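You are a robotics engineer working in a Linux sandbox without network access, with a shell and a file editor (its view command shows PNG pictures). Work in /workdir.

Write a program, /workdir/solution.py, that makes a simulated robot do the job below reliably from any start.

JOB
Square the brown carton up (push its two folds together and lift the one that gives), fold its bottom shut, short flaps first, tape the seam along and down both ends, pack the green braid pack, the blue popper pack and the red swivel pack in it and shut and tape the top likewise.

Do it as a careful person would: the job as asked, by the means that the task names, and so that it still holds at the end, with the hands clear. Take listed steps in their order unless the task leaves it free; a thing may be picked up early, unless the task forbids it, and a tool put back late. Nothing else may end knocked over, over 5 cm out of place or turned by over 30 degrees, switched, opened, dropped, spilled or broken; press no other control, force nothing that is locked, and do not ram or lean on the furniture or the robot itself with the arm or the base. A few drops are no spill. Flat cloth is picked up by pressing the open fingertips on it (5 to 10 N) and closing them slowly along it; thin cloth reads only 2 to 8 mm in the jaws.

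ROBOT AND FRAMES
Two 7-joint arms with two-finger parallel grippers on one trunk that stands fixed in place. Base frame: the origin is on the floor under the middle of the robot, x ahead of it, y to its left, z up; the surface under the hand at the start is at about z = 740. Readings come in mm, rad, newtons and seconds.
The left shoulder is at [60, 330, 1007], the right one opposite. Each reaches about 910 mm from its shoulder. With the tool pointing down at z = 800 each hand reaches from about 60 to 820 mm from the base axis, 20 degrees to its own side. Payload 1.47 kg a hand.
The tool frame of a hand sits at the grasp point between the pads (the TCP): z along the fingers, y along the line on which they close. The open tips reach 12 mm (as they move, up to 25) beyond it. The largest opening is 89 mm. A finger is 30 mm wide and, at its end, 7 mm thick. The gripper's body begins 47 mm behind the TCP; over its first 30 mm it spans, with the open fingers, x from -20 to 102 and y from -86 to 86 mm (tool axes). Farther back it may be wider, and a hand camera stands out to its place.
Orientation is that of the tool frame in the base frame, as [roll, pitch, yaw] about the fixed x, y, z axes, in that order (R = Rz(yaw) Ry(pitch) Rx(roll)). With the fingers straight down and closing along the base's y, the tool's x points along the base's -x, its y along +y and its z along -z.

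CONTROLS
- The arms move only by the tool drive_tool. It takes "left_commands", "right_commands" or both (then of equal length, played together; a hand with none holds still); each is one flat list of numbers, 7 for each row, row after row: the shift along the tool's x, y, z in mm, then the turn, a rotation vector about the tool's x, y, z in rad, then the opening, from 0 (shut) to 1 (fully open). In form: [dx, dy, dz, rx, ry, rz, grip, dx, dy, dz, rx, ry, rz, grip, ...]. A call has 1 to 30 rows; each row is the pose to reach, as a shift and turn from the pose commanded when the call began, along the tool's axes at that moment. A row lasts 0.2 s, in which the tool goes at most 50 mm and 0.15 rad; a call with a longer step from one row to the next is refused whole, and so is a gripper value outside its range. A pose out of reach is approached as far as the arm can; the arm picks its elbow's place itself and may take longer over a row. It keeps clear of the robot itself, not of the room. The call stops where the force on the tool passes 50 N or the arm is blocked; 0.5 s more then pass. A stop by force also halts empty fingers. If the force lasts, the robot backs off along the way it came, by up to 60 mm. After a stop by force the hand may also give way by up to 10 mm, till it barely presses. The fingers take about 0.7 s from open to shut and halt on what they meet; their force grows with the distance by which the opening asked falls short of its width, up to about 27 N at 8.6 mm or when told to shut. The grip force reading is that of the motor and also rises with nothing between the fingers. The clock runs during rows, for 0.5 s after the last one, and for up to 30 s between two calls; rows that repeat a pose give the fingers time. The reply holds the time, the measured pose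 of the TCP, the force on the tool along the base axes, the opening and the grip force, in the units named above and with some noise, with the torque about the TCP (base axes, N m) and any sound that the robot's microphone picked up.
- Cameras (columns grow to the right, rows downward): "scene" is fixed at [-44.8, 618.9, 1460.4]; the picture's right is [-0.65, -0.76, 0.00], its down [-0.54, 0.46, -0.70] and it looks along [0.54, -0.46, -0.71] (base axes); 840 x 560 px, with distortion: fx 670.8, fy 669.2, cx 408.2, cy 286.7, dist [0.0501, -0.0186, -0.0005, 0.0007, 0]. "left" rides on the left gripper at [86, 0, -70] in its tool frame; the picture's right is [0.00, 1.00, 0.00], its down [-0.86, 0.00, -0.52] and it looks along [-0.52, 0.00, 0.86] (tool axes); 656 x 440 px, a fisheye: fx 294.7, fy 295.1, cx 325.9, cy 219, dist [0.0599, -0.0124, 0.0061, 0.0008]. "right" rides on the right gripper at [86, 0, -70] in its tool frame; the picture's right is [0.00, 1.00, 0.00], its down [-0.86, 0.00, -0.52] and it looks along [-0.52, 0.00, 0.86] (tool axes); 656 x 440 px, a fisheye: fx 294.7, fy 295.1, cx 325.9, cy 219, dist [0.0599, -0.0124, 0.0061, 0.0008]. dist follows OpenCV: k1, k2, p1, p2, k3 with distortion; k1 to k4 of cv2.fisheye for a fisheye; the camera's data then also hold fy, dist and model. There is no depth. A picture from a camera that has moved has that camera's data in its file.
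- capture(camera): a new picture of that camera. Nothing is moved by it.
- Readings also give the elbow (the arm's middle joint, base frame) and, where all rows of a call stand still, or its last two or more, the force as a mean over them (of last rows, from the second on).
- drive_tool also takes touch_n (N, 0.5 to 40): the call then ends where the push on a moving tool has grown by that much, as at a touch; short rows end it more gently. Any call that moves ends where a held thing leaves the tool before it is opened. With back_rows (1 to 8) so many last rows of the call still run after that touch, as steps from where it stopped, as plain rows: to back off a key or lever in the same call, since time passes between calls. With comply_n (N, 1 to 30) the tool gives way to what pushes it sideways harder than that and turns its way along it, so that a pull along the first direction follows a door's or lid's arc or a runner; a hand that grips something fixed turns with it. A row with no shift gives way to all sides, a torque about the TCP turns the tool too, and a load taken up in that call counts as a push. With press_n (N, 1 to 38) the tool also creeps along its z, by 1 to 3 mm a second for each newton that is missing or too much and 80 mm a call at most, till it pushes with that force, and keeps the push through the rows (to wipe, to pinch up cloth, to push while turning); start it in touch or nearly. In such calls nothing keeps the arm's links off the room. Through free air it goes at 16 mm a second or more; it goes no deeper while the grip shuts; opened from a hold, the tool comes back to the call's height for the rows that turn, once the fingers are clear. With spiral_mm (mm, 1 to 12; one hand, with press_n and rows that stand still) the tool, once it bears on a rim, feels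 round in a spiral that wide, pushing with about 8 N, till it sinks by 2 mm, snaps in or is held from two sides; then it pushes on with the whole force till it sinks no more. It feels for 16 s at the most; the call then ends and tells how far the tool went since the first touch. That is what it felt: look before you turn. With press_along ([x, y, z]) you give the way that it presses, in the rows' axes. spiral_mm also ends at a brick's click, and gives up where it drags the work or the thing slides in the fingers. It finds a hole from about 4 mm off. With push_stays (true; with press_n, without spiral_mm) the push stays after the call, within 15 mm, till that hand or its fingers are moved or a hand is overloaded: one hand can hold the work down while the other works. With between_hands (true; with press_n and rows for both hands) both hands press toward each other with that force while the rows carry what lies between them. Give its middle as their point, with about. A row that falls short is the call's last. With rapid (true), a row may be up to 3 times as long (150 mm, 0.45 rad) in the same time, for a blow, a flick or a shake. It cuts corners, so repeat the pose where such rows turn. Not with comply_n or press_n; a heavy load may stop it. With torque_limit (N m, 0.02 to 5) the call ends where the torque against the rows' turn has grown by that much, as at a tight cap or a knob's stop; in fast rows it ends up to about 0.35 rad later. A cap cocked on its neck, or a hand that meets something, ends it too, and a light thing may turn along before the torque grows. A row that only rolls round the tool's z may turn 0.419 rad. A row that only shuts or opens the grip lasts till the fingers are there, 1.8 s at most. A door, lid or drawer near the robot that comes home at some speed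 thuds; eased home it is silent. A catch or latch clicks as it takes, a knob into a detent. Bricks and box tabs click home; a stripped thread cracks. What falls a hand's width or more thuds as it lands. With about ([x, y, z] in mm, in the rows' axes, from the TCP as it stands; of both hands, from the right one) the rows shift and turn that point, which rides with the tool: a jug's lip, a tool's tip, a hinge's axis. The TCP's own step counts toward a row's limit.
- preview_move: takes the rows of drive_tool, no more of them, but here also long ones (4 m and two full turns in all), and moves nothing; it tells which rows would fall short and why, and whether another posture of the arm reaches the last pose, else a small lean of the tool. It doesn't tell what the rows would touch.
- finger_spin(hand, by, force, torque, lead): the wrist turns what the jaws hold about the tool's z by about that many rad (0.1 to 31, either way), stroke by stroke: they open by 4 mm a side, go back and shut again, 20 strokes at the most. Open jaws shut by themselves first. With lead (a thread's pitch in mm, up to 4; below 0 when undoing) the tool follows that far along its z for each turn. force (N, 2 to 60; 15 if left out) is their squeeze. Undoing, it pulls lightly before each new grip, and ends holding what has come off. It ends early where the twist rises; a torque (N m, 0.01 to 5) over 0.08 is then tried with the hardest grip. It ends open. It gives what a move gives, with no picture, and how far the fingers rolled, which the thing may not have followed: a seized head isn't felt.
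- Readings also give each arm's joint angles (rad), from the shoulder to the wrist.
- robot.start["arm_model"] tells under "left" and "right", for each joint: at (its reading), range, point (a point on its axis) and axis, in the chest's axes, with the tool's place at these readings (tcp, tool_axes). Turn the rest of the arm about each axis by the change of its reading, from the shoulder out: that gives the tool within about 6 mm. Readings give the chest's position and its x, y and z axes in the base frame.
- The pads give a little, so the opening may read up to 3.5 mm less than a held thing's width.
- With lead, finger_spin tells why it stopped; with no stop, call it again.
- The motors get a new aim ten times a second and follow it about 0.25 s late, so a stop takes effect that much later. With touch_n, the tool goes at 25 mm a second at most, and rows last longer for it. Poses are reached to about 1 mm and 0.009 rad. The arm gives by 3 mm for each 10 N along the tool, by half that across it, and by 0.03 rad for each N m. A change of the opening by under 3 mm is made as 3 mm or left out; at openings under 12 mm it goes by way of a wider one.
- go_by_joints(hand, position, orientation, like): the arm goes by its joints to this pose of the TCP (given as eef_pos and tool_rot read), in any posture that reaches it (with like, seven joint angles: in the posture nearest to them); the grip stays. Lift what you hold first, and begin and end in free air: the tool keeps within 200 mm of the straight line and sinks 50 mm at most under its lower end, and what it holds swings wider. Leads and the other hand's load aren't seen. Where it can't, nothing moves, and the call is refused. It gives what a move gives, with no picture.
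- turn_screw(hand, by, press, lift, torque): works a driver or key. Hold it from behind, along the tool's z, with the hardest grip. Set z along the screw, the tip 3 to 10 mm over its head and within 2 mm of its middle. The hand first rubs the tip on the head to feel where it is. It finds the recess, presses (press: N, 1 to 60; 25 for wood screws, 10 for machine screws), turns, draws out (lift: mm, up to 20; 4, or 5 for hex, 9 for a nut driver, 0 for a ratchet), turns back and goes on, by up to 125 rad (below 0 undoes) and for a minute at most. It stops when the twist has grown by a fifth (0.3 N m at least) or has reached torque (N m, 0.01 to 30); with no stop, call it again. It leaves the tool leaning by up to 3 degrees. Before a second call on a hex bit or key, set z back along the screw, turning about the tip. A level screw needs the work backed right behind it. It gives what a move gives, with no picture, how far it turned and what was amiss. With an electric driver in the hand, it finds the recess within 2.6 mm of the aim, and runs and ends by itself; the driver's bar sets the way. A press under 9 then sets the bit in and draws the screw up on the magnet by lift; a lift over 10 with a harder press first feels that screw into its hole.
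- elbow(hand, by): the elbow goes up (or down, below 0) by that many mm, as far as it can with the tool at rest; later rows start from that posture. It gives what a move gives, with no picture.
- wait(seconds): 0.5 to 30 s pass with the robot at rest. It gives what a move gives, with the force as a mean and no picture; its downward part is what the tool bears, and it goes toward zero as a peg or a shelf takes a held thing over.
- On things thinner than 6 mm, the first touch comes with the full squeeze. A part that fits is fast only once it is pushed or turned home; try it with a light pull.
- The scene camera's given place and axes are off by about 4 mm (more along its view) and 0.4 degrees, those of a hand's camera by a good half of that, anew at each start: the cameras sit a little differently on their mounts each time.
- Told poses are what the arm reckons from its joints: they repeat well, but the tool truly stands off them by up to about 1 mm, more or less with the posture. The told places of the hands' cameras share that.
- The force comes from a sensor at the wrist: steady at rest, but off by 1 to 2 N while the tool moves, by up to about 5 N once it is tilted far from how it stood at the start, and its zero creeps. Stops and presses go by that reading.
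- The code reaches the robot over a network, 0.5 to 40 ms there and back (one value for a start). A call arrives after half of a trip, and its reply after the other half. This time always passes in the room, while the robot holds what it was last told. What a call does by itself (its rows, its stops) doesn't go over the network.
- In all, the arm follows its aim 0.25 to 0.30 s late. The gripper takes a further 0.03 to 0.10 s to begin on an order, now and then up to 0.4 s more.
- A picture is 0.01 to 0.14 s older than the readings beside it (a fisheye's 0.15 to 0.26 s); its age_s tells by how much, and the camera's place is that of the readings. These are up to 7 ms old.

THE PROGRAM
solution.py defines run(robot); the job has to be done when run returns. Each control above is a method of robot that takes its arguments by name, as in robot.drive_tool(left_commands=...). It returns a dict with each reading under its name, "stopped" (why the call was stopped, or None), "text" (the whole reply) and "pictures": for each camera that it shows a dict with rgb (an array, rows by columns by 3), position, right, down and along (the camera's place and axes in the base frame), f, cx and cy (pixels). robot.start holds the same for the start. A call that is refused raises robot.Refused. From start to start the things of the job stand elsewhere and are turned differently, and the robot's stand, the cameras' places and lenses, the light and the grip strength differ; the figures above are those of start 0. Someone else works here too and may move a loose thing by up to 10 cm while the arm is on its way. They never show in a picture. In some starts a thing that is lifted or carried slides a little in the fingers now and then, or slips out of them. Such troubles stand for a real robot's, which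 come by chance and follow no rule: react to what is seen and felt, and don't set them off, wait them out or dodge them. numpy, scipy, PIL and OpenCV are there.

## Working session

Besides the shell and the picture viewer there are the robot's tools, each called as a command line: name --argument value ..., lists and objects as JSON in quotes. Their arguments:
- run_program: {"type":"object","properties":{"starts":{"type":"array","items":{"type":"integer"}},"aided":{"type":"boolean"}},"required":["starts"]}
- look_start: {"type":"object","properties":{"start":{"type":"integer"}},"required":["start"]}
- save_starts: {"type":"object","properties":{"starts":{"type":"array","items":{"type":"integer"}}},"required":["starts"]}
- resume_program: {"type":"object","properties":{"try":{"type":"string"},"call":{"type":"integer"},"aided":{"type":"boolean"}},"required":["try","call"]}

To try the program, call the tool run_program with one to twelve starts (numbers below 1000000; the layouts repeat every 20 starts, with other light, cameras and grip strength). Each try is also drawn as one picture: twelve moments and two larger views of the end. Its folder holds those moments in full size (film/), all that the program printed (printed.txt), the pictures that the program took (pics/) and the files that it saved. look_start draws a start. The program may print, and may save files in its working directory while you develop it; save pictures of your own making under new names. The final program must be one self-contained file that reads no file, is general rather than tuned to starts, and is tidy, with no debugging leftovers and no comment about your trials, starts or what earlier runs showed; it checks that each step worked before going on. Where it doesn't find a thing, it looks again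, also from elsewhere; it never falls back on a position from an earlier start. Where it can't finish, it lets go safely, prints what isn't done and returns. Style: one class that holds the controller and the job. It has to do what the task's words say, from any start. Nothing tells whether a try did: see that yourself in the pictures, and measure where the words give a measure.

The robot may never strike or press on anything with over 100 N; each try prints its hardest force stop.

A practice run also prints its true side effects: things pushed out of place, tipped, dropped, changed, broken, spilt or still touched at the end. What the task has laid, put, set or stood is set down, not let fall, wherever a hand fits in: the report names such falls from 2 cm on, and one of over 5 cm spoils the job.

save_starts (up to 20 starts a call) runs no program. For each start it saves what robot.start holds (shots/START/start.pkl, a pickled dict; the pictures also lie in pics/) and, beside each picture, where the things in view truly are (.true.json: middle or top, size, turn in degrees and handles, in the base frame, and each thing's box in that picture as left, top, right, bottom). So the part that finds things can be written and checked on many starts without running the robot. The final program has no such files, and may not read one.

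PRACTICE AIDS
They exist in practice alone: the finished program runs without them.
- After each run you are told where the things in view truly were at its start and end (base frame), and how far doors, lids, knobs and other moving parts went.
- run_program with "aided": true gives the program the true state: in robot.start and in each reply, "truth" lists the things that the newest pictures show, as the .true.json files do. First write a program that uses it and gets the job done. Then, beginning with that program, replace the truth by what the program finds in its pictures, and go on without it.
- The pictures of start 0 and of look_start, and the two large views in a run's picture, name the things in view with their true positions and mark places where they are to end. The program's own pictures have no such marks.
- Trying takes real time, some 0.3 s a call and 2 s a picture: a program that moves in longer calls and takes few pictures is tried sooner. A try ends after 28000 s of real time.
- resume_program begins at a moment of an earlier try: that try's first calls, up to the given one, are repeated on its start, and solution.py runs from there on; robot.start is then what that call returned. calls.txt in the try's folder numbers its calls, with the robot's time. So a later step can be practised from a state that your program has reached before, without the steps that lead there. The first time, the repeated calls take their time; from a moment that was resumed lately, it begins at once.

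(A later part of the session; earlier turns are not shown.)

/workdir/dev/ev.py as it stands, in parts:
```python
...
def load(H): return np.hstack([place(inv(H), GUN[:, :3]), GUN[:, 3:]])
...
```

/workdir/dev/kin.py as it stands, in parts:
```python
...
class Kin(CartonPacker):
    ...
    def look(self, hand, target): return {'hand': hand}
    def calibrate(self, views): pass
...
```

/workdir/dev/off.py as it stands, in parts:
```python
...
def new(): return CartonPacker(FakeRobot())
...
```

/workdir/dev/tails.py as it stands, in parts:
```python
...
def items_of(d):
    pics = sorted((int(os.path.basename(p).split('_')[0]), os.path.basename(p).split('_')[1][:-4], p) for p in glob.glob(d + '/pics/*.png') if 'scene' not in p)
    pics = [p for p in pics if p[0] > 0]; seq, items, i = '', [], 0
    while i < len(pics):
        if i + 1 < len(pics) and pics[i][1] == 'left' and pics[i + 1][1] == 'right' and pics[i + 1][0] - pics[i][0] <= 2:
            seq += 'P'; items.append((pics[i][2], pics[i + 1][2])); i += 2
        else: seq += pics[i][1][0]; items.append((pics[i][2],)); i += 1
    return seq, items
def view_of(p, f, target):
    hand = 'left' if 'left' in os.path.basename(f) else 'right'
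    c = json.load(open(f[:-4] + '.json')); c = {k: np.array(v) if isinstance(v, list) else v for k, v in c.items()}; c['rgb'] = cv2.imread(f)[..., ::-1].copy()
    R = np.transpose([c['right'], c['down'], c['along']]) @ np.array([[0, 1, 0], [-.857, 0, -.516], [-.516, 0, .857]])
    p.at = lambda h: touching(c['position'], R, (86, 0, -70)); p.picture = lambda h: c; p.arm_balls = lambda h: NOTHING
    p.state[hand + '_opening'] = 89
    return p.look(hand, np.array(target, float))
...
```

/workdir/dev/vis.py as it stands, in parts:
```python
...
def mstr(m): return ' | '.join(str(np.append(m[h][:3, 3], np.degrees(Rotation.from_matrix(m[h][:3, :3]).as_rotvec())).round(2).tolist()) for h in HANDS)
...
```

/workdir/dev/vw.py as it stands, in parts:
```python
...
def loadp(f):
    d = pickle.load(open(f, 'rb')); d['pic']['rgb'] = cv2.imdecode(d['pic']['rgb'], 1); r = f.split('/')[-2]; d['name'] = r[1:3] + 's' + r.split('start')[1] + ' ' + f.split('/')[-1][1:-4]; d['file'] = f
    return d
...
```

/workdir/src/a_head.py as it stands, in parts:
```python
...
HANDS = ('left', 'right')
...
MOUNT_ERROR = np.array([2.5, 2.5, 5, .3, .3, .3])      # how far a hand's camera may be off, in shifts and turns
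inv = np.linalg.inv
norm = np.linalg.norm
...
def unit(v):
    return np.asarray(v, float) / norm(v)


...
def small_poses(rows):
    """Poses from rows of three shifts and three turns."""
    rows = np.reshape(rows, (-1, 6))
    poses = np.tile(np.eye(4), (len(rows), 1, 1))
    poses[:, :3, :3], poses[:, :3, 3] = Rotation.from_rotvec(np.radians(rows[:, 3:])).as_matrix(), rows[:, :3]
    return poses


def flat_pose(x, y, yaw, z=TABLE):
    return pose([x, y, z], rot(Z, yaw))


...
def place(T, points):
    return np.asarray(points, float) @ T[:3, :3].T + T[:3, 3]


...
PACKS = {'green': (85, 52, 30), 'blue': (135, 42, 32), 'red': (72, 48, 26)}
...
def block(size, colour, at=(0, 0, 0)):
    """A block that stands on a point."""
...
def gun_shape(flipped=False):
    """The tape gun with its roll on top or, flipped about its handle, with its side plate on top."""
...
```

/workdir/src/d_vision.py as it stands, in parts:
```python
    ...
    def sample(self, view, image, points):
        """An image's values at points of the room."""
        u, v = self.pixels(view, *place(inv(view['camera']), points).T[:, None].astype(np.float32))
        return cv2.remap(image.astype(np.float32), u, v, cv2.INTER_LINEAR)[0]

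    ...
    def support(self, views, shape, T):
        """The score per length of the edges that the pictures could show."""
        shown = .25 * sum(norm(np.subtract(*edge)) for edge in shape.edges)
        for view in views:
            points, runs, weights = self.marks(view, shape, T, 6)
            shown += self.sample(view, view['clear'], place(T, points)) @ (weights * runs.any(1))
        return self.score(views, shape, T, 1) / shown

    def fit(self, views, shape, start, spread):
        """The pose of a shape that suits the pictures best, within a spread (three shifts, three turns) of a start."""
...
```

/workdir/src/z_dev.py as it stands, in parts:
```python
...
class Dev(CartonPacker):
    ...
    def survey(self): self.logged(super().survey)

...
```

```bash
cd /workdir/dev; cat off.py; ls /workdir/shots | tr '\n' ' '; ls /workdir/shots/12 /workdir/shots/12/pics; cat /workdir/shots/12/pics/*scene.true.json | head -c 1500; grep -h "mount" /workdir/runs/05[0-2]_*/log.txt /workdir/runs/061*/log.txt /workdir/runs/049*/log.txt
```

```text
import sys, glob, pickle, numpy as np
exec(''.join(open(p).read() for p in sorted(glob.glob('/workdir/src/[a-g]_*.py'))))
class FakeRobot:
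    start = pickle.load(open('/workdir/shots/17/start.pkl', 'rb'))
    class Refused(Exception): pass
def new(): return CartonPacker(FakeRobot())
import os
for _kv in os.environ.get('SET', '').split(';'):
    if _kv: exec(_kv)
0 1 10 11 12 13 14 15 16 17 18 19 2 3 4 5 6 7 8 9 /workdir/shots/12:
pics
start.pkl

/workdir/shots/12/pics:
000_left.json
000_left.png
000_left.true.json
000_right.json
000_right.png
000_right.true.json
000_scene.json
000_scene.png
000_scene.true.json
{"time_s": 0.0, "things": [{"name": "brown carton", "centre": [417.0, 215.0, 742.0], "size": [240.0, 101.0, 4.0], "yaw": -94.0, "tilt": 0, "foot_top_z": [740.0, 743.0], "box": [329, 362, 448, 442]}, {"name": "green braid pack", "centre": [507.0, -273.0, 769.0], "size": [85.0, 52.0, 30.0], "yaw": -114.0, "tilt": 0, "foot_top_z": [754.0, 784.0]}, {"name": "brown carton inside", "top": [372.0, 218.0, 828.0], "size": [228.0, 158.0], "yaw": -94.0}, {"name": "blue popper pack", "centre": [425.0, -236.0, 770.0], "size": [135.0, 42.0, 32.0], "yaw": -114.0, "tilt": 0, "foot_top_z": [754.0, 786.0], "box": [487, 197, 529, 222]}, {"name": "red swivel pack", "centre": [343.0, -199.0, 767.0], "size": [72.0, 48.0, 26.0], "yaw": -114.0, "tilt": 0, "foot_top_z": [754.0, 780.0]}, {"name": "brown carton left wall", "centre": [419.0, 250.0, 749.0], "moves": "turns", "axis": [-1.0, 0.07, 0.0], "pivot": [414.0, 166.0, 750.0], "now": 2.0, "shut_open": [90.0, 0.0], "box": [331, 334, 444, 440]}, {"name": "brown carton left bottom flap", "centre": [329.0, 256.0, 749.0], "handles": [[293.0, 231.0, 750.0]], "moves": "turns", "axis": [-0.07, -1.0, 0.03], "pivot": [373.0, 254.0, 749.0], "now": 0.0, "shut_open": [90.0, 0.0], "box": [382, 362, 490, 468]}, {"name": "brown carton left top flap", "centre": [509.0, 245.0, 749.0], "handles":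 [[544.0, 242.0, 749.0]], "moves": "turns", "axis": [0.07, 1.0, -0.03], "pivot": [466.0, 247.0, 749.0], "now": 0.0, "shut_open": [90.0, 0.0], "box": [290, 312, 395, 406]}, {"   mount [2.51, 2.27, 1.36, 0.14, 0.19, 0.21] [-0.78, 0.4, -3.79, -0.12, 0.15, -0.07]
   mount [2.16, -1.52, -2.82, -0.01, 0.08, 0.22] [1.95, -0.81, -1.35, 0.0, -0.14, -0.09]
   mount [0.22, -0.03, 6.17, 0.04, 0.06, -0.1] [-0.24, -0.17, -0.43, -0.06, 0.27, 0.19]
   mount [-0.37, 1.02, -1.38, 0.2, -0.13, 0.28] [3.17, 2.49, -4.3, -0.22, -0.11, 0.21]
   mount [0.84, 0.63, 3.84, 0.1, 0.14, 0.32] [0.97, 1.83, -0.26, -0.08, 0.12, -0.02]
   mount [1.12, 1.07, -0.39, 0.43, -0.06, -0.1] [-0.16, 2.22, 3.19, 0.19, -0.21, 0.01]
   mount [1.09, 0.32, 2.67, -0.09, 0.17, 0.01] [0.76, 1.14, -0.86, 0.15, 0.16, 0.35]
   mount [1.37, 0.68, -2.28, 0.03, 0.01, -0.28] [-1.57, -1.47, -3.4, -0.32, 0.25, 0.08]
   mount [-0.07, -2.66, -2.25, -0.16, -0.09, 0.25] [0.93, -2.65, -6.47, -0.16, 0.37, -0.12]
   mount [1.57, 0.33, 6.06, 0.18, -0.27, -0.17] [-3.35, 0.44, 0.32, -0.05, 0.37, -0.44]
   mount [-0.78, 2.3, 5.82, 0.2, 0.08, -0.11] [0.76, 0.05, 1.13, 0.32, 0.27, 0.05]
   mount [0.4, -0.07, 2.58, 0.25, -0.1, -0.1] [0.31, -2.09, -3.68, 0.09, 0.33, -0.21]
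   mount [0.69, 1.55, 0.41, 0.19, -0.2, 0.27] [3.25, 1.82, -2.35, -0.31, -0.13, 0.14]
   mount [1.23, 0.54, -2.19, 0.05, -0.02, -0.27] [-0.88, -1.33, -3.04, -0.31, 0.19, 0.09]
   mount [1.02, 1.38, 4.64, -0.15, -0.23, 0.17] [-0.48, 0.64, -2.44, -0.01, 0.15, 0.33]
   mount [0.6, 1.87, 4.59, 0.13, 0.02, -0.02] [0.46, -0.17, -0.84, 0.33, 0.31, 0.06]
   mount [3.18, -0.61, 4.33, 0.24, 0.08, -0.3] [0.36, -3.3, 0.41, -0.34, -0.17, -0.36]
   mount [1.45, -0.33, 1.24, -0.2, 0.13, -0.08] [-1.64, 0.2, -6.53, 0.27, 0.03, 0.03]
   mount [0.65, 0.29, 0.06, -0.09, 0.16, -0.05] [1.0, 0.48, -1.48, -0.05, -0.04, 0.3]
   mount [3.4, 0.95, 0.9, 0.15, 0.07, 0.12] [1.77, 3.14, -2.62, 0.37, -0.15, 0.41]
   mount [-2.07, 0.07, -2.09, -0.13, 0.07, -0.13] [-0.01, -0.96, 1.14, 0.08, 0.01, 0.38]
   mount [0.57, -0.16, 3.2, -0.05, 0.18, 0.26] [0.16, 1.41, -0.46, 0.35, 0.03, -0.19]
   mount [0.44, 1.1, -0.2, 0.14, 0.11, -0.24] [4.03, -0.77, -9.88, 0.21, 0.32, -0.1]
   mount [2.66, -1.03, -1.56, -0.09, -0.05, 0.28] [1.66, 2.75, -4.79, 0.06, 0.2, 0.36]
   mount [0.6, 0.92, -6.22, 0.07, -0.13, 0.11] [-0.9, 0.81, -5.34, -0.22, -0.04, 0.18]
   mount [-1.31, 1.54, -2.53, -0.07, -0.18, -0.03] [1.45, 1.25, -1.06, 0.26, -0.07, -0.08]
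   mount [1.36, 0.38, -2.32, 0.07, 0.17, 0.17] [3.73, 3.36, -0.63, 0.04, -0.06, 0.21]
   mount [0.37, 1.06, 0.08, 0.11, -0.04, -0.07] [0.53, 1.92, -4.56, -0.2, -0.07, -0.06]
   mount [1.71, -1.65, -1.68, 0.04, -0.04, 0.24] [-2.07, -0.99, -7.17, 0.22, -0.08, -0.05]
```

```bash
cd /workdir/dev; grep -E "seek|VISBAD" /workdir/runs/061*/log.txt | cut -c1-170 | head -70
```

```text
   seek carton 0 [414, 129, 740] -4 sup 0.231 err 4.2 -1.3 0.0 0.4
   seek tape gun 0 [427, 501, 769] 10 sup 0.315 err 2.5 0.2 0.0 -0.1
   seek green pack 0 [511, -280, 754] 66 sup 0.345 VISBAD err 4.9 6.1 0.0 0.4
   seek blue pack 0 [428, -242, 754] 66 sup 0.373 VISBAD err 4.7 4.9 0.0 -0.4
   seek red pack 0 [344, -205, 754] 66 sup 0.235 VISBAD err 5.2 3.2 0.0 0.0
   seek board 0 [428, -242, 740] 66 sup 0.282 VISBAD err 4.6 4.9 0.0 -0.3
   seek carton 0 [415, 128, 740] -3 sup 0.184 err 4.1 -2.3 0.0 0.7
   seek carton 0 [412, 101, 740] -3 sup 0.183 err 2.1 -1.3 0.0 0.6
   seek carton 0 [404, 99, 740] -5 sup 0.149 VISBAD err -5.8 -4.2 0.0 -1.2
   box [404, 99] -5.2 w90  sup 0.149 VISBAD err -5.8 -4.2 0.0 -1.2 
   seek carton 0 [409, 100, 740] 1 sup 0.172 err 1.0 0.3 0.0 0.3
   seek carton 0 [406, 98, 740] 1 sup 0.147 err -1.5 -1.6 0.0 -0.0
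   seek carton 0 [408, 98, 740] 1 sup 0.192 err -0.4 0.5 0.0 -0.1
   seek carton 0 [409, 96, 740] 1 sup 0.150 err 0.3 -0.9 0.0 -0.4
   seek carton 0 [406, 98, 740] 2 sup 0.135 err 0.4 -0.9 0.0 -0.2
   seek carton 0 [408, 98, 740] 2 sup 0.178 err -0.1 0.1 0.0 -0.4
   seek tape gun 0 [428, 499, 769] 10 sup 0.361 err 2.5 -1.9 0.0 -0.4
   seek tape gun 0 [426, 498, 769] 10 sup 0.255 err 0.6 -2.4 0.0 -0.4
   seek tape gun 0 [529, 534, 769] 9 sup 0.363 err 1.9 -2.0 0.0 -0.8
   seek carton 0 [405, 94, 740] 1 sup 0.156 err -2.6 -4.2 0.0 -1.5
   seek carton 0 [411, 98, 740] -28 sup 0.162 err 3.2 1.9 0.0 0.3
   seek tape gun 0 [529, 533, 769] 9 sup 0.351 err 1.3 -3.3 0.0 -0.7
   seek tape gun 0 [530, 533, 769] 9 sup 0.277 err 2.0 -3.7 0.0 -0.8
   seek carton 0 [413, 98, 740] -28 sup 0.155 VISBAD err 5.0 3.5 0.0 0.1
   watch [413, 98] -27.9 w90 [88, 88, 54, 51] sup 0.155 VISBAD err 5.0 3.5 0.0 0.1 
   seek carton 0 [401, 92, 740] -27 sup 0.123 VISBAD err -3.0 -7.4 0.0 0.6
   box [401, 92] -27.4 w90 [88, 88, 51, 51] sup 0.123 VISBAD err -3.0 -7.4 0.0 0.6 
   seek carton 0 [401, 92, 740] -27 sup 0.113 VISBAD err -2.8 -7.5 0.0 0.6
   box [401, 92] -27.4 w90 [88, 88, 51, 51] sup 0.113 VISBAD err -2.8 -7.5 0.0 0.6 
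   seek carton 0 [412, 97, 740] -29 sup 0.133 VISBAD err 4.7 2.2 0.0 -0.5
   watch [412, 97] -28.5 w90 [90, 90, 90, 90] sup 0.133 VISBAD err 4.7 2.2 0.0 -0.5 
   seek carton 0 [407, 90, 740] -27 sup 0.139 VISBAD err 3.8 -6.9 0.0 0.7
   box [407, 90] -27.3 w90 [90, 90, 90, 90] sup 0.139 VISBAD err 3.8 -6.9 0.0 0.7 
   seek tape gun 0 [530, 535, 769] 9 sup 0.343 err 1.4 -3.0 0.0 -0.0
   seek carton 0 [400, 100, 740] -26 sup 0.168 err -3.1 -0.2 0.0 -0.7
   seek carton 0 [400, 95, 740] -25 sup 0.171 err -1.6 -4.4 0.0 0.0
   seek carton 0 [405, 100, 740] -0 sup 0.144 err -0.7 1.3 0.0 -0.0
   seek carton 0 [402, 95, 740] -1 sup 0.169 VISBAD err -3.4 -4.0 0.0 -1.2
   box [402, 95] -1.2 w90 [90, 90, 90, 90] sup 0.169 VISBAD err -3.4 -4.0 0.0 -1.2 
   seek carton 0 [406, 105, 740] 2 sup 0.155 VISBAD err -1.7 5.4 0.0 0.1
   watch [406, 105] 2.1 w90  sup 0.155 VISBAD err -1.7 5.4 0.0 0.1 
   seek carton 0 [402, 94, 740] 1 sup 0.140 VISBAD err -5.9 -5.7 0.0 -1.2
   box [402, 94] 0.8 w90  sup 0.140 VISBAD err -5.9 -5.7 0.0 -1.2 
   seek carton 0 [404, 99, 740] -1 sup 0.137 VISBAD err -4.3 -0.5 0.0 -3.1
   box [404, 99] -1.1 w90  sup 0.137 VISBAD err -4.3 -0.5 0.0 -3.1 
   seek carton 0 [406, 100, 740] 1 sup 0.164 err 0.3 0.2 0.0 0.2
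   seek board 0 [427, -234, 740] 66 sup 0.186 err -2.4 0.8 0.0 0.1
   seek green pack 0 [510, -271, 754] 66 sup 0.331 err -2.6 1.7 0.0 0.1
   seek blue pack 0 [427, -234, 754] 66 sup 0.203 err -2.5 0.5 0.0 0.1
   seek red pack 0 [343, -197, 754] 67 sup 0.221 err -1.7 -0.4 0.0 0.8
   seek board 0 [426, -235, 740] 66 sup 0.131 err -1.2 0.7 0.0 -0.0
   seek green pack 0 [509, -272, 754] 66 sup 0.330 err -1.4 1.9 0.0 -0.2
   seek blue pack 0 [426, -234, 754] 66 sup 0.207 err -2.1 -0.3 0.0 0.1
   seek red pack 0 [341, -197, 754] 67 sup 0.192 err -0.7 -2.5 0.0 1.1
   seek carton 0 [407, 99, 740] 1 sup 0.142 err 1.5 -0.1 0.0 0.3
   seek carton 0 [406, 98, 740] 1 sup 0.160 err 0.6 0.8 0.0 0.0
   seek board 0 [428, -234, 740] 66 sup 0.204 err -3.3 1.8 0.0 0.0
   seek blue pack 0 [428, -233, 754] 66 sup 0.313 err -3.9 1.6 0.0 -0.0
   seek red pack 0 [345, -196, 754] 66 sup 0.179 err -3.0 0.3 0.0 0.4
   seek board 0 [427, -233, 740] 66 sup 0.174 err -3.2 0.8 0.0 0.1
   seek blue pack 0 [427, -233, 754] 66 sup 0.265 err -4.0 0.9 0.0 -0.1
   seek red pack 0 [343, -196, 754] 66 sup 0.223 err -2.7 -1.6 0.0 0.4
   seek carton 0 [407, 97, 740] 1 sup 0.088 err 1.9 -0.8 0.0 0.2
   seek carton 0 [413, 102, 740] -2 sup 0.149 err -0.2 0.0 0.0 0.3
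   seek board 0 [421, -236, 740] 66 sup 0.209 err 1.2 -4.0 0.0 0.4
   seek red pack 0 [338, -199, 754] 66 sup 0.323 VISBAD err 2.3 -4.7 0.0 0.2
   seek board 0 [423, -233, 740] 66 sup 0.151 err -2.0 -3.3 0.0 0.2
   seek red pack 0 [340, -196, 754] 66 sup 0.316 err -1.5 -3.9 0.0 0.2
   seek carton 0 [414, 101, 740] -1 sup 0.102 err 0.8 -0.4 0.0 1.0
   seek carton 0 [413, 102, 740] -2 sup 0.137 err -0.6 0.0 0.0 0.4
```

```bash
cd /workdir/dev; cat > cal1.py <<'EOF'
"""Caches the survey's matches and the lines of sight to things with a known place."""
from tails import *
import vis, vw
NAMES = {'green': 'green braid pack', 'blue': 'blue popper pack', 'red': 'red swivel pack'}
def truth(s):
    t = {}
    for c in ('scene', 'left', 'right'):
        for k in json.load(open(f'/workdir/shots/{s % 20}/pics/000_{c}.true.json'))['things']: t[k['name']] = k
    return t
def survey_views(d):
    p = new(); p.state = dict(p.state)
    pk = sorted(glob.glob(d + '/p00[1-8]_*survey.pkl'))
    if len(pk) == 8:
        views = []
        for f in pk:
            g = vw.loadp(f); p.state = g['state']; p.__dict__.update({k: g['me'][k] for k in ('arm_model', 'chest')}); p.picture = lambda h: g['pic']
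            views.append(p.look(g['hand'], np.array([500, 100, 740.])))
        return p, views
    seq, items = items_of(d); files = [f for it in items for f in it][:8]
    return p, [view_of(p, f, [500, 100, 740]) for f in files]
for d in sys.argv[1:]:
    out = '/workdir/tmp/cal_' + os.path.basename(d) + '.pkl'
    if os.path.exists(out): continue
    s = int(d.split('start')[1]); t = truth(s); p, views = survey_views(d)
    sights = []
    for k, v in enumerate(views):
        things = [(block(PACKS[c], c), t[n], PACKS[c][2] / 2, PACKS[c][2]) for c, n in NAMES.items() if n in t]
        if 'red tape gun' in t: things.append((gun_shape(), t['red tape gun'], 0, 20))
        for shape, q, dz, top in things:
            T0 = flat_pose(*q['centre'][:2], q['yaw'], q['centre'][2] - dz)
            if p.sample(v, v['clear'], place(T0, [[0, 0, top], [40, 0, top], [-40, 0, top]])).min() < 1: continue
            T = p.fit([v], shape, T0, (14, 14, 0, 0, 0, 3))
            if p.support([v], shape, T) < .13: continue
            sights.append((k, q['name'], place(inv(v['told']), place(T, [0, 0, top])), place(T0, [0, 0, top])))
    p.calibrate(views); pairs = []
    for (i, a), (j, b) in itertools.combinations(enumerate(views), 2):
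        matches = cv2.BFMatcher().knnMatch(a['looks'], b['looks'], 2)
        alike = [(best.queryIdx, best.trainIdx) for best, second in matches if best.distance < .8 * second.distance]
        if len(alike) > 15 and norm(a['position'] - b['position']) > 60:
            pairs.append((i, j, a['spots'][np.transpose(alike)[0]], b['spots'][np.transpose(alike)[1]]))
    pickle.dump(dict(told=[v['told'] for v in views], hands=[v['hand'] for v in views], pairs=pairs, sights=sights, mount=p.mount), open(out, 'wb'))
    print(d[-11:], len(sights), sum(len(q[2]) for q in pairs), vis.mstr(p.mount), flush=True)
EOF
export OMP_NUM_THREADS=1; time timeout 570 python3 cal1.py /workdir/runs/061_start52 /workdir/runs/060_* /workdir/runs/056_* /workdir/runs/052_* /workdir/runs/050_*
```

```text
061_start52 19 4382 [0.44, 1.1, -0.2, 0.14, 0.11, -0.24] | [4.03, -0.77, -9.88, 0.21, 0.32, -0.1]
060_start49 19 4874 [1.19, -1.3, -0.28, 0.05, -0.11, 0.19] | [-0.55, -0.67, -2.02, 0.12, 0.06, 0.28]
060_start50 23 4055 [1.45, 1.08, 1.84, 0.18, 0.33, 0.14] | [0.87, 0.45, -1.61, -0.04, 0.05, 0.14]
060_start51 25 4908 [0.67, 1.73, 3.58, -0.12, 0.06, 0.18] | [1.21, -0.87, -3.8, -0.1, 0.15, -0.03]
060_start52 19 4431 [-0.25, 1.36, 0.71, 0.17, 0.2, -0.14] | [2.4, -0.03, -9.26, 0.27, 0.51, 0.02]
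060_start53 17 5131 [1.71, 0.15, 8.46, 0.3, 0.27, 0.34] | [1.85, 0.2, 2.0, -0.07, -0.02, 0.03]
060_start54 25 4957 [0.66, -0.85, -1.52, 0.05, -0.01, -0.04] | [-0.36, 1.43, -7.96, -0.06, 0.15, -0.17]
060_start55 18 4600 [-0.67, 1.6, -0.7, 0.32, 0.23, 0.11] | [-0.51, -0.03, -0.77, -0.07, 0.08, -0.15]
060_start56 24 4305 [-0.67, -1.46, 0.45, 0.04, 0.22, 0.17] | [-2.23, -0.62, -0.47, -0.23, -0.14, 0.06]
060_start57 18 4325 [2.25, 1.83, -5.94, 0.2, -0.17, -0.0] | [-1.93, -0.57, 0.41, 0.07, 0.02, -0.1]
060_start58 20 4208 [0.94, 0.95, -1.27, -0.11, -0.21, 0.18] | [2.44, 1.85, -4.62, -0.03, -0.07, 0.31]
056_start39 20 4766 [0.63, 1.51, -0.83, 0.23, -0.03, 0.29] | [-0.41, 6.9, -1.03, -0.09, 0.36, 0.18]
056_start40 21 4802 [4.61, 1.65, -5.19, 0.05, -0.15, -0.15] | [1.35, 0.49, -7.61, -0.18, -0.08, -0.09]
056_start41 19 4397 [1.96, -0.93, -0.14, -0.23, -0.03, -0.1] | [-0.23, 0.74, -5.88, -0.07, -0.25, 0.01]
056_start42 20 4395 [0.9, 2.19, 6.45, -0.15, 0.02, 0.03] | [-0.19, 1.56, 0.6, -0.17, 0.4, 0.02]
056_start43 27 4131 [-0.5, 1.99, -3.21, 0.11, -0.23, -0.04] | [-0.31, 1.49, -2.79, -0.01, -0.01, -0.2]
056_start44 17 4630 [-0.2, 1.74, -0.74, 0.12, -0.0, 0.16] | [-0.0, 2.78, 1.84, 0.19, 0.02, 0.15]
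056_start45 18 4511 [0.89, 1.09, 5.13, -0.17, 0.14, 0.31] | [-0.27, 2.59, -7.64, 0.01, 0.05, 0.22]
056_start46 21 3962 [0.65, -1.94, -2.72, 0.13, 0.09, 0.24] | [-0.43, 2.94, -2.83, 0.01, 0.15, 0.36]
056_start47 25 4489 [2.25, 2.53, -2.47, 0.19, 0.06, 0.14] | [-0.6, 0.86, -6.86, -0.16, -0.01, -0.03]
056_start48 21 4693 [1.45, -0.53, 7.83, 0.25, 0.19, 0.21] | [-0.75, 0.22, 0.17, 0.02, -0.02, 0.3]
052_start23 26 3726 [0.69, 1.55, 0.41, 0.19, -0.2, 0.27] | [3.25, 1.82, -2.35, -0.31, -0.13, 0.14]
052_start27 24 3890 [1.23, 0.54, -2.19, 0.05, -0.02, -0.27] | [-0.88, -1.33, -3.04, -0.31, 0.19, 0.09]
052_start29 19 4327 [1.02, 1.38, 4.64, -0.15, -0.23, 0.17] | [-0.48, 0.64, -2.44, -0.01, 0.15, 0.33]
052_start31 25 4637 [0.6, 1.87, 4.59, 0.13, 0.02, -0.02] | [0.46, -0.17, -0.84, 0.33, 0.31, 0.06]
052_start33 17 4437 [3.18, -0.61, 4.33, 0.24, 0.08, -0.3] | [0.36, -3.3, 0.41, -0.34, -0.17, -0.36]
052_start34 25 5238 [1.45, -0.33, 1.24, -0.2, 0.13, -0.08] | [-1.64, 0.2, -6.53, 0.27, 0.03, 0.03]
052_start35 18 5091 [0.65, 0.29, 0.06, -0.09, 0.16, -0.05] | [1.0, 0.48, -1.48, -0.05, -0.04, 0.3]
052_start36 24 5286 [3.4, 0.95, 0.9, 0.15, 0.07, 0.12] | [1.77, 3.14, -2.62, 0.37, -0.15, 0.41]
052_start37 18 4570 [-2.07, 0.07, -2.09, -0.13, 0.07, -0.13] | [-0.01, -0.96, 1.14, 0.08, 0.01, 0.38]
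052_start38 21 3989 [0.57, -0.16, 3.2, -0.05, 0.18, 0.26] | [0.16, 1.41, -0.46, 0.35, 0.03, -0.19]
050_start20 21 5207 [2.51, 2.27, 1.36, 0.14, 0.19, 0.21] | [-0.78, 0.4, -3.79, -0.12, 0.15, -0.07]
050_start21 19 4330 [2.16, -1.52, -2.82, -0.01, 0.08, 0.22] | [1.95, -0.81, -1.35, 0.0, -0.14, -0.09]
050_start22 20 4163 [0.22, -0.03, 6.17, 0.04, 0.06, -0.1] | [-0.24, -0.17, -0.43, -0.06, 0.27, 0.19]
050_start23 26 4023 [-0.37, 1.02, -1.38, 0.2, -0.13, 0.28] | [3.17, 2.49, -4.3, -0.22, -0.11, 0.21]
050_start24 18 4101 [0.84, 0.63, 3.84, 0.1, 0.14, 0.32] | [0.97, 1.83, -0.26, -0.08, 0.12, -0.02]
050_start25 18 4244 [1.12, 1.07, -0.39, 0.43, -0.06, -0.1] | [-0.16, 2.22, 3.19, 0.19, -0.21, 0.01]
050_start26 21 3865 [1.09, 0.32, 2.67, -0.09, 0.17, 0.01] | [0.76, 1.14, -0.86, 0.15, 0.16, 0.35]
050_start27 24 3901 [1.37, 0.68, -2.28, 0.03, 0.01, -0.28] | [-1.57, -1.47, -3.4, -0.32, 0.25, 0.08]
050_start28 21 4640 [-0.07, -2.66, -2.25, -0.16, -0.09, 0.25] | [0.93, -2.65, -6.47, -0.16, 0.37, -0.12]
050_start30 23 4411 [1.57, 0.33, 6.06, 0.18, -0.27, -0.17] | [-3.35, 0.44, 0.32, -0.05, 0.37, -0.44]
050_start31 25 4702 [-0.78, 2.3, 5.82, 0.2, 0.08, -0.11] | [0.76, 0.05, 1.13, 0.32, 0.27, 0.05]
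050_start32 19 4686 [0.4, -0.07, 2.58, 0.25, -0.1, -0.1] | [0.31, -2.09, -3.68, 0.09, 0.33, -0.21]
real	3m18.233s
user	3m36.632s
sys	0m2.879s
```

```bash
cd /workdir/dev; cat > cal2.py <<'EOF'
from off import *
import vis
D = {f.split('cal_')[1][:-4]: pickle.load(open(f, 'rb')) for f in sorted(glob.glob('/workdir/tmp/cal_0*.pkl'))}
def cams(d, e, extra=None):
    m = dict(zip(HANDS, small_poses(e[:12].reshape(2, 6) * MOUNT_ERROR)))
    C = [T @ m[h] for T, h in zip(d['told'], d['hands'])]
    if extra is not None: C = [c @ w for c, w in zip(C, small_poses(e[12:].reshape(-1, 6) * extra))]
    return C
def misses(d, C):
    out = []
    for i, j, A, B in d['pairs']:
        A = A @ C[i][:3, :3].T; B = B @ C[j][:3, :3].T; base = unit((C[j] - C[i])[:3, 3])
        out.append(np.cross(A, B) @ base / np.sqrt(2.001 - (A @ base) ** 2 - (B @ base) ** 2))
    return np.concatenate(out)
def errs(d, e):
    C = cams(d, e); out = []
    for k, name, local, true in d['sights']:
        P, o = place(C[k], local), C[k][:3, 3]; out.append((o + (P - o) * (true[2] - o[2]) / (P[2] - o[2]) - true)[:2])
    return np.array(out)
def solve(d, prior=1, gauss=False, extra=None):
    e = np.zeros(12 if extra is None else 60)
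    for scale in (.006, .0015):
        fair = np.abs(misses(d, cams(d, e, extra))) < 5 * scale
        def f(e):
            r = misses(d, cams(d, e, extra))[fair] / scale
            if gauss: return np.append(np.sign(r) * np.sqrt(np.log1p(r * r)), prior * e)
            return np.append(r, prior * e)
        e = least_squares(f, e, loss='linear' if gauss else 'cauchy').x
    return e[:12]
if __name__ == '__main__':
    V = eval(sys.argv[1]); tot = {}
    for n, d in D.items():
        row = []
        for v, kw in V.items():
            e = np.zeros(12) if kw is None else solve(d, **kw); E = errs(d, e)
            r = np.sqrt(np.mean(np.minimum((E ** 2).sum(1), 150))); tot.setdefault(v, []).append(r); row.append('%5.1f' % r)
        if len(sys.argv) > 2: print(n, *row, flush=True)
    for v, r in tot.items(): print(v, 'mean %.2f' % np.mean(r), 'worst', np.sort(r)[-5:].round(1), flush=True)
EOF
export OMP_NUM_THREADS=1; time timeout 570 python3 cal2.py "dict(none=None, now={}, g1=dict(gauss=True), g2=dict(gauss=True, prior=2), g3=dict(gauss=True, prior=3.5))" v
```

```text
050_start20   3.2   2.1   2.1   2.1   2.0
050_start21   5.5   2.9   2.9   2.9   2.9
050_start22   4.1   2.6   2.6   2.6   2.6
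050_start23   5.2   2.5   2.5   2.4   2.3
050_start24   4.8   1.8   1.8   1.8   1.9
050_start25   4.4   3.8   3.8   3.9   3.9
050_start26   2.6   2.5   2.5   2.5   2.5
050_start27   3.3   2.8   2.8   2.7   2.5
050_start28   3.8   2.6   2.5   2.4   2.1
050_start30   5.6   3.1   3.1   3.0   2.7
050_start31   5.2   2.7   2.7   2.6   2.4
050_start32   6.1   3.6   3.6   3.6   3.6
052_start23   5.1   1.8   1.8   1.8   1.8
052_start27   3.2   2.6   2.6   2.6   2.4
052_start29   8.0   2.2   2.2   2.3   2.3
052_start31   5.1   2.0   2.0   1.9   1.9
052_start33   4.0   3.1   3.1   3.1   3.2
052_start34   5.5   2.8   2.8   2.7   2.5
052_start35   3.7   2.5   2.5   2.6   2.5
052_start36   4.8   3.2   3.2   3.1   3.1
052_start37   4.4   4.4   4.4   4.4   4.3
052_start38   3.1   1.9   1.9   1.9   1.8
056_start39   6.2   2.7   2.7   2.6   2.5
056_start40   4.5   3.6   3.6   3.6   3.5
056_start41   5.4   4.0   4.0   4.0   4.0
056_start42   6.4   1.8   1.8   1.8   1.8
056_start43   3.9   2.2   2.2   2.2   2.1
056_start44   2.2   1.8   1.8   1.7   1.7
056_start45   7.5   3.0   3.0   3.0   3.0
056_start46   4.4   1.6   1.6   1.5   1.4
056_start47   4.6   2.5   2.5   2.5   2.3
056_start48   3.4   2.3   2.3   2.3   2.2
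060_start49   2.8   3.3   3.3   3.2   3.2
060_start50   4.5   2.1   2.1   2.1   2.1
060_start51   6.0   3.2   3.2   3.2   3.2
060_start52   3.2   4.3   4.3   4.2   4.1
060_start53   4.5   2.0   2.0   2.1   2.2
060_start54   3.5   3.7   3.7   3.6   3.3
060_start55   2.9   5.9   5.9   5.8   5.7
060_start56   5.0   2.3   2.3   2.3   2.3
060_start57   4.8   2.7   2.7   2.7   2.6
060_start58   4.0   1.7   1.7   1.7   1.7
061_start52   3.4   4.6   4.5   4.4   4.2
none mean 4.51 worst [6.1 6.2 6.4 7.5 8. ]
now mean 2.82 worst [4.  4.3 4.4 4.6 5.9]
g1 mean 2.81 worst [4.  4.3 4.4 4.5 5.9]
g2 mean 2.77 worst [4.  4.2 4.4 4.4 5.8]
g3 mean 2.71 worst [4.  4.1 4.2 4.3 5.7]
real	0m40.142s
user	0m39.847s
sys	0m0.284s
```

```bash
cd /workdir/dev; export OMP_NUM_THREADS=1; time timeout 575 python3 cal2.py "dict(g6=dict(gauss=True, prior=6), g10=dict(gauss=True, prior=10), x1=dict(gauss=True, prior=2, extra=np.repeat([.6,.05],3)), x2=dict(gauss=True, prior=2, extra=np.repeat([.6,.12],3)))"
```

```text
g6 mean 2.63 worst [3.9 3.9 4.  4.3 5.5]
g10 mean 2.62 worst [3.8 4.  4.  4.2 5.2]
x1 mean 2.46 worst [3.3 3.8 3.8 4.2 5.6]
x2 mean 2.49 worst [3.4 3.8 3.9 4.1 5.5]
real	2m15.560s
user	2m14.832s
sys	0m0.716s
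```

```bash
cd /workdir/src; cat b_motion.py c_arms.py
```

```text
class CartonPacker:
    """The controller of both arms and the job. A step that fails raises RuntimeError."""

    def __init__(self, robot):
        self.robot = robot
        self.state = dict(robot.start)
        self.arm_model = robot.start['arm_model']
        self.chest = np.array(robot.start['chest position'], float)
        self.aimed = {hand: self.at(hand) for hand in HANDS}
        self.grip = {hand: 1. for hand in HANDS}
        self.load = {hand: None for hand in HANDS}            # balls that fill what a hand holds
        self.mount = {hand: np.eye(4) for hand in HANDS}      # corrects the told pose of a hand's camera
        self.white = {}                                       # how a hand's camera shows white
        self.spot, self.back = None, (550, 150)               # where to work; where the free part of the table ends
        self.box = self.gun = self.board = None               # poses on the table
        self.roll, self.wall = 90, FLAT
        self.flaps = {end: np.zeros(4) for end in (-1, 1)}    # bottom and top: two short flaps, two long ones
        self.packs, self.size = {}, dict(PACKS)               # the packs yet to be packed; their sizes as they lie
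        self.gun_grasp, self.gun_home, self.flipped = GUN_GRASP, None, False
        self.last_strip = None                                # the carton's roll when a strip was last laid in full
        self.lifted, self.taken_from = None, {}               # the last pack lifted; where each hand took its load
        self.attempt = 0                                      # at the present step; each looks from elsewhere

    # ------------------------------------------------------------------ readings and moves

    def call(self, control, **arguments):
        reply = getattr(self.robot, control)(**arguments)
        self.state.update(reply)
        return reply

    def at(self, hand):
        R = Rotation.from_euler('xyz', self.state[hand + '_tool_rot']).as_matrix()
        return pose(self.state[hand + '_eef_pos'], R)

    def joints(self, hand):
        return np.array(self.state[hand + '_joint angles'], float)

    def force(self, hand):
        return np.array(self.state[hand + '_ft_force'], float)

    def row(self, hand, T):
        T = inv(self.aimed[hand]) @ T
        return [*T[:3, 3].tolist(), *Rotation.from_matrix(T[:3, :3]).as_rotvec().tolist(), float(self.grip[hand])]

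    def drive(self, ways, step=40, turn=8, rest=0, loose=False, **options):
        """Moves hands together, each through its poses; a loose move may fall short. Gives True if a touch ended it."""
        hands, rows = list(ways), []
        ways = [[self.aimed[hand], *np.reshape(ways[hand], (-1, 4, 4))] for hand in hands]
        for legs in zip(*[zip(way, way[1:]) for way in ways]):
            n = max(steps_between(A, B, step, turn) for A, B in legs)
            rows += [[blend(A, B, k / n) for A, B in legs] for k in range(1, n + 1)]
        rows += rows[-1:] * rest
        while rows:
            commands = {hand + '_commands': [v for row in rows[:30] for v in self.row(hand, row[i])]
                        for i, hand in enumerate(hands)}
            reply = self.call('drive_tool', **commands, **options)
            stop = reply['stopped'] or ('out of reach' if 'out of reach' in reply['text'] else '')
            if not stop:
                self.aimed.update(zip(hands, rows[:30][-1]))
                rows = rows[30:]
                continue
            self.aimed.update({hand: self.at(hand) for hand in hands})
            if 'as much as was asked' in reply['text']:
                return True
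            if loose and stop == 'out of reach':
                break
            dropped = any(self.load[hand] is not None and hand + ' hand' in stop for hand in hands)
            if dropped or 'left the tool' not in stop:      # an empty hand that lifts off a thing may be stopped too
                raise RuntimeError('a move was stopped: ' + stop)
            nearest = np.argmin([norm(row[0][:3, 3] - self.aimed[hands[0]][:3, 3]) for row in rows[:30]])
            rows = rows[min(nearest + 1, len(rows) - 1):]
            return self.drive({hand: [row[i] for row in rows] for i, hand in enumerate(hands)},
                              step, turn, 0, loose, **options)
        return False

    def nudge(self, hand, by, **options):
        return self.drive({hand: shift(by, self.aimed[hand])}, **options)

    def set_grip(self, **openings):
        self.grip.update(openings)
        self.drive({hand: self.aimed[hand] for hand in openings}, rest=1)

    def pushing(self, hand, direction, zero):
        return (zero - self.force(hand)) @ direction

    def push(self, hand, direction, force, reach, zero=None, give=.6):
        """Goes on along a direction until the hand pushes with a force. Gives False if it meets nothing."""
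        zero = self.force(hand) if zero is None else zero
        end = shift(reach * direction, self.aimed[hand])
        if self.pushing(hand, direction, zero) < 2:
            self.drive({hand: end}, step=2.5, touch_n=2.5)
        missing = 0
        for _ in range(12):
            before, missing = missing, force - self.pushing(hand, direction, zero)
            if abs(missing) < .8 + force / 20:
                return True
            if (self.at(hand) - end)[:3, 3] @ direction > -.5 and missing > 0:
                return False
            if before * missing < 0:        # the contact is stiffer than thought
                give /= 2
            self.nudge(hand, np.clip(give * missing, -6, 6) * direction, step=3, rest=1)
        return False

    def press(self, hand, force):
        """Presses down from where the hand is; the push stays till it moves again."""
        self.drive({hand: self.aimed[hand]}, rest=8, press_n=force,
                   press_along=(-self.aimed[hand][2, :3]).tolist(), push_stays=True)

    def travel(self, hand, way, obstacles=NOTHING):
        """Brings a hand through free air to the start of a way, in a posture that suits the whole way."""
        around = self.arm_balls(OTHER[hand])
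        others, self.aimed[hand] = np.vstack([around, obstacles]), self.at(hand)
        cost, passed = self.follow(hand, self.joints(hand)[None], [self.aimed[hand], way[0]], around)
        straight = max(cost[0], self.follow(hand, passed[:, -1], way, others)[0][0])
        if not (self.free(hand, passed, around)[0] and self.in_reach(hand, way)):
            straight = np.inf
        if straight > .9:
            costs, passed = self.postures(hand, way, others)
            targets = passed[:, 0]
            for attempt in range(10):
                effort = .06 * np.abs(targets - self.joints(hand)).sum(1) + self.swung(hand, targets, targets) / 500
                best = np.argmin(costs + effort)
                if costs[best] > straight - .3:
                    break
                if costs[best] > 12 or attempt == 9:
                    raise RuntimeError(f'the {hand} arm finds no way')
                route = self.route(hand, targets[best], around, attempt)
                if route:
                    if self.swing(hand, route) and self.in_reach(hand, way):
                        break
                    straight = np.inf
                    costs = costs + (targets[:, 5] * self.joints(hand)[5] < 0)      # it may refuse to flip the wrist
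                costs = costs + (np.abs(targets - targets[best]).max(1) < .4)
        self.drive({hand: way[0]})

    def in_reach(self, hand, way):
        rows = [v for T in way for v in self.row(hand, T)]
        return 'fall short' not in self.robot.preview_move(**{hand + '_commands': rows})['text']

    def swing(self, hand, route):
        """Goes through postures by the joints, in short legs. Gives False if the robot doesn't follow them."""
        for goal in route:
            here = self.joints(hand)
            for posture in np.linspace(here, goal, int(np.abs(goal - here).max() / .8 + 1.9))[1:]:
                (p,), (R,) = self.forward(hand, posture[None])[:2]
                try:
                    reply = self.call('go_by_joints', hand=hand, position=p.tolist(), like=posture.tolist(),
                                      orientation=Rotation.from_matrix(R).as_euler('xyz').tolist())
                except self.robot.Refused:      # it may still take the next posture
                    continue
                self.aimed[hand] = self.at(hand)
                if reply['stopped']:
                    raise RuntimeError('a move was stopped: ' + reply['stopped'])
                if np.abs(self.joints(hand) - posture).max() > .4:
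                    return False
            if np.abs(self.joints(hand) - goal).max() > .4:
                return False
        return True

    def approach(self, plan, look, obstacles=NOTHING):
        """Brings the hands to the start of their planned ways and looks again, until the thing stays in place."""
        for _ in range(4):
            for hand, way in plan().items():
                self.travel(hand, way, obstacles)
            if look() < 12:
                return plan()
        raise RuntimeError('a thing is not where it was seen')

    def grasp(self, hand, plan, look, width):
        """Follows a thing down to the second pose of the planned way and shuts the fingers on it. Gives the way."""
        for _ in range(4):
            way = self.approach(plan, look)[hand]
            self.drive({hand: shift(35 * Z, way[1])})
            if look() < 12:
                break
            self.drive({hand: way[0]})
        else:
            raise RuntimeError('a thing is not where it was seen')
        way = plan()[hand]
        self.drive({hand: shift(30 * Z, way[1])})
        if self.drive({hand: way[1]}, step=5, touch_n=7):
            raise RuntimeError('the fingers did not get round the thing')
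        self.set_grip(**{hand: 0 if hand == 'left' else (width - 6) / 89})
        if abs(self.state[hand + '_opening'] - width + 1.5) > 3:
            raise RuntimeError('the thing is not in the fingers')
        self.taken_from[hand] = way[1]
        return way

    def drag(self, on_top, by, look):
        """Presses the left fingertips on top of a thing and draws it along the table."""
        stations = (160 * Z, 15 * Z, by + 15 * Z, by + 160 * Z)
        way = self.approach(lambda: {'left': [shift(v, on_top()) for v in stations]}, look)['left']
        self.drive({'left': way[1]})
        if not self.push('left', -Z, 9, 25):
            raise RuntimeError('the thing was not felt under the fingers')
        self.nudge('left', by, step=5)
        self.drive({'left': way[2:]}, step=20)
        look()

    def put_back(self, hand):
        """Sets what a hand holds down where it was taken from."""
        self.travel(hand, [shift(260 * Z, self.taken_from[hand]), self.taken_from[hand]])
        if hand == 'left':
            self.check_gun()
        home = self.taken_from[hand]
        self.drive({hand: shift(14 * Z, home)}, step=25, rest=1)
        if not self.push(hand, -Z, 4, 30):
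            raise RuntimeError('nothing was felt under the thing')
        self.load[hand] = None
        self.set_grip(**{hand: min(1, (self.state[hand + '_opening'] + 30) / 89)})
        self.nudge(hand, -40 * home[:3, 2], step=10)
        self.nudge(hand, 150 * Z + 25 * home[:3, 2], loose=True)

    def back_off(self):
        """Lifts the hands clear after a failure; the gun goes first, as its tape may still hold on to the carton."""
        self.call('wait', seconds=1)
        for hand in HANDS:
            self.aimed[hand], opening = self.at(hand), self.state[hand + '_opening']
            if opening < 89 * self.grip[hand] + 2:
                self.load[hand] = None
            elif self.load[hand] is None:
                self.set_grip(**{hand: min(1, (opening + 8) / 89)})
        for hands in [HANDS] if self.load['left'] is None else [['left'], ['right']]:
            for lift, backward in ((12, 1), (300, 0)):
                self.drive({hand: shift(np.clip(1080 - T[2, 3], 0, lift) * (Z - backward * T[:3, 2]), T)
                            for hand, T in self.aimed.items() if hand in hands}, step=lift / 20 + 3, loose=True)

    # ------------------------------------------------------------------ arm postures

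    def forward(self, hand, Q):
        """For rows of joint angles: the tool's place and axes, and each joint's point and axis."""
        model, n = self.arm_model[hand], len(Q)
        R, t = np.tile(np.eye(3), (n, 1, 1)), np.tile(self.chest, (n, 1))
        points, axes = np.zeros((2, n, 7, 3))
        for j in range(7):
            axis, point = unit(model['axis'][j]), np.array(model['point'][j])
            points[:, j], axes[:, j] = R @ point + t, R @ axis
            K, angle = np.cross(np.eye(3), axis), (Q[:, j] - model['at'][j])[:, None, None]
            R = R @ (np.eye(3) + np.sin(angle) * K + (1 - np.cos(angle)) * (K @ K))
            t = points[:, j] - R @ point
        return R @ np.array(model['tcp']) + t, R @ np.array(model['tool_axes']).T, points, axes

    def solve(self, hand, T, Q, rounds):
        """Moves rows of joint angles toward a pose by least steps, as the arm does; also gives what is left."""
        low, high = np.array(self.arm_model[hand]['range']).T
        for k in range(rounds + 1):
            p, R, points, axes = self.forward(hand, Q)
            turn = Rotation.from_matrix(T[:3, :3] @ R.transpose(0, 2, 1)).as_rotvec()
            error = np.hstack([(T[:3, 3] - p) / 300, turn])
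            if k == rounds:
                return Q, np.abs(error).max(1)
            J = np.concatenate([np.cross(axes, p[:, None] - points) / 300, axes], 2)
            step = (J @ np.linalg.solve(J.transpose(0, 2, 1) @ J + .001 * np.eye(6), error[..., None]))[..., 0]
            Q = np.clip(Q + step * np.minimum(1, .4 / (np.abs(step).max(1, keepdims=True) + 1e-9)), low, high)

    def balls(self, hand, Q):
        """Balls that fill the arm from the upper arm to the fingers, and its load, for rows of joint angles."""
        p, R, points, axes = self.forward(hand, Q)
        shoulder, upper, elbow, wrist = (points[:, j] for j in (1, 2, 3, 4))
        along = axes[:, 4] * np.sign(np.sum(axes[:, 4] * (wrist - elbow), 1, keepdims=True))
        centres = [shoulder + t * (upper - shoulder) for t in (.35, .7)] + [elbow]
        centres += [wrist - back * along for back in (280, 200, 130, 65, 0)]
        fingers = [[0, side * 42 * self.grip[hand], -8, 20] for side in (-1, 1)]
        held = np.vstack([GRIPPER_BALLS, fingers, NOTHING if self.load[hand] is None else self.load[hand]])
        centres = np.concatenate([np.stack(centres, 1), p[:, None] + held[:, :3] @ R.transpose(0, 2, 1)], 1)
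        radii = np.concatenate([[62, 62, 68, 56, 52, 52, 55, 55], held[:, 3]])
        return np.concatenate([centres, np.broadcast_to(radii[:, None], (len(Q), len(radii), 1))], 2)

    def arm_balls(self, hand):
        return self.balls(hand, self.joints(hand)[None])[0]

    def own_gap(self, hand, balls):
        """How far the wrist, the hand and its load keep from the arm's own base and upper arm."""
        base = np.array([[self.chest[0] + 60, 330 * SIDE[hand], z, 70] for z in (820, 910, 1000)])
        return np.minimum(gap(balls[:, 6:], base), gap(balls[:, 8:], balls[:, None, :3]))

    def strain(self, hand, Q, others):
        """How bad postures are: near a joint's end, twisted, folded tight, low, or near the robot or other balls."""
        low, high = np.array(self.arm_model[hand]['range']).T
        balls = self.balls(hand, Q)
        cost = 10 * np.maximum(.3 - np.minimum(Q - low, high - Q).min(1), 0)
        cost += np.maximum(np.abs(Q[:, [0, 2]]) - 1.8, 0) @ [2, 1] + np.maximum(-Q[:, 5] - .5, 0) / 2
        cost += 3 * np.maximum(.75 - Q[:, 3], 0) + 5 * np.maximum(Q[:, 3] - 2.7, 0) + 20 * np.maximum(Q[:, 3] - 2.88, 0)
        cost += np.maximum(1200 - balls[:, 2, 2], 0) / 300
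        cost += np.maximum(TABLE + 150 - (balls[:, :8, 2] - balls[:, :8, 3]).min(1), 0) / 40
        mast = gap(balls, MAST_BALLS)
        for distance, margin in ((mast, 50), (self.own_gap(hand, balls), 30),
                                 (gap(balls[:, :10], others), 70), (gap(balls[:, 10:], others), 12)):
            cost += np.maximum(margin - distance, 0) / 30
        return cost + np.maximum(20 - mast, 0) / 10

    def follow(self, hand, Q, way, others):
        """Follows a way from several postures: the worst strain of each, and the postures passed."""
        worst, passed = np.zeros(len(Q)), []
        for T in refine(way, 45, 10):
            before, (Q, error) = Q, self.solve(hand, T, Q, 3)
            cost = self.strain(hand, Q, others) + 200 * np.maximum(error - .004, 0)
            worst = np.maximum(worst, cost + 10 * np.maximum(np.abs(Q - before).max(1) - .4, 0))
            passed.append(Q)
        return worst, np.stack(passed, 1)

    def postures(self, hand, way, others):
        """Postures at the start of a way: their worst strain along it and the postures they pass, best first."""
        seeds = np.random.default_rng(0).uniform([-2, -1.2, -2, .8, -2.6, -1.2, -2.6],
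                                                 [2, 1.2, 2, 2.6, 2.6, 2.4, 2.6], (150, 7))
        seeds[:40] = self.joints(hand) + (seeds[:40] - seeds.mean(0)) / 2
        Q, error = self.solve(hand, way[0], seeds, 25)
        cost, passed = self.follow(hand, Q[error < max(.003, error.min() + 1e-6)], way, others)
        order = np.argsort(cost)
        return cost[order], passed[order]

    def free(self, hand, paths, around):
        """Whether paths of postures keep their distance from everything, or at least as much as their ends do."""
        Q = paths.reshape(-1, 7)
        balls = self.balls(hand, Q)
        x, y, z, radius = np.moveaxis(balls, 2, 0)
        behind = np.maximum.reduce([self.back[0] + .3 * (z - TABLE) - x, np.abs(y - self.back[1]) - 290, z - 1040])
        aside = np.minimum.reduce([800 - np.abs(y), x + 200, 1650 - z])
        spare = [(z - radius).min(1) - TABLE - 85, (behind - radius).min(1), aside.min(1), self.carton_gap(balls) - 30,
                 gap(balls, around) - 25, gap(balls, MAST_BALLS) - 15, self.own_gap(hand, balls) - 10,
                 300 * (2.8 - Q[:, 3])]
        spare = np.minimum(spare, 0).reshape(-1, *paths.shape[:2])
        return (spare.min(2) > spare[..., [0, -1]].min(2) - 6).all(0)

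    def paths(self, hand, vias, targets):
        return np.concatenate([np.linspace(self.joints(hand), vias, 36, axis=1),
                               np.linspace(vias, targets, 24, axis=1)], 1)

    def swung(self, hand, vias, targets):
        """How far a hand's load travels on each path."""
        if self.load[hand] is None:
            return 0
        p, R = self.forward(hand, self.paths(hand, vias, targets)[:, ::5].reshape(-1, 7))[:2]
        return norm(np.diff((p + R @ self.load[hand][:, :3].mean(0)).reshape(len(vias), -1, 3), axis=1), axis=2).sum(1)

    def route(self, hand, target, around, attempt):
        """Postures that lead through free air to a target, by a detour if need be; none if there is no such route."""
        here, (low, high) = self.joints(hand), np.array(self.arm_model[hand]['range']).T
        aside = np.random.default_rng(attempt).normal(0, np.linspace(.1 + .1 * attempt, 1.3, 599)[:, None], (599, 7))
        vias = np.vstack([target, np.clip((here + target) / 2 + aside, low + .25, high - .25)])
        lengths = norm(vias - here, axis=1) + norm(vias - target, axis=1) + self.swung(hand, vias, target) / 200
        for via in np.split(vias[np.argsort(lengths)], 30):
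            for middle in via[self.free(hand, self.paths(hand, via, target), around)]:
                return [middle, target]
        return []
```

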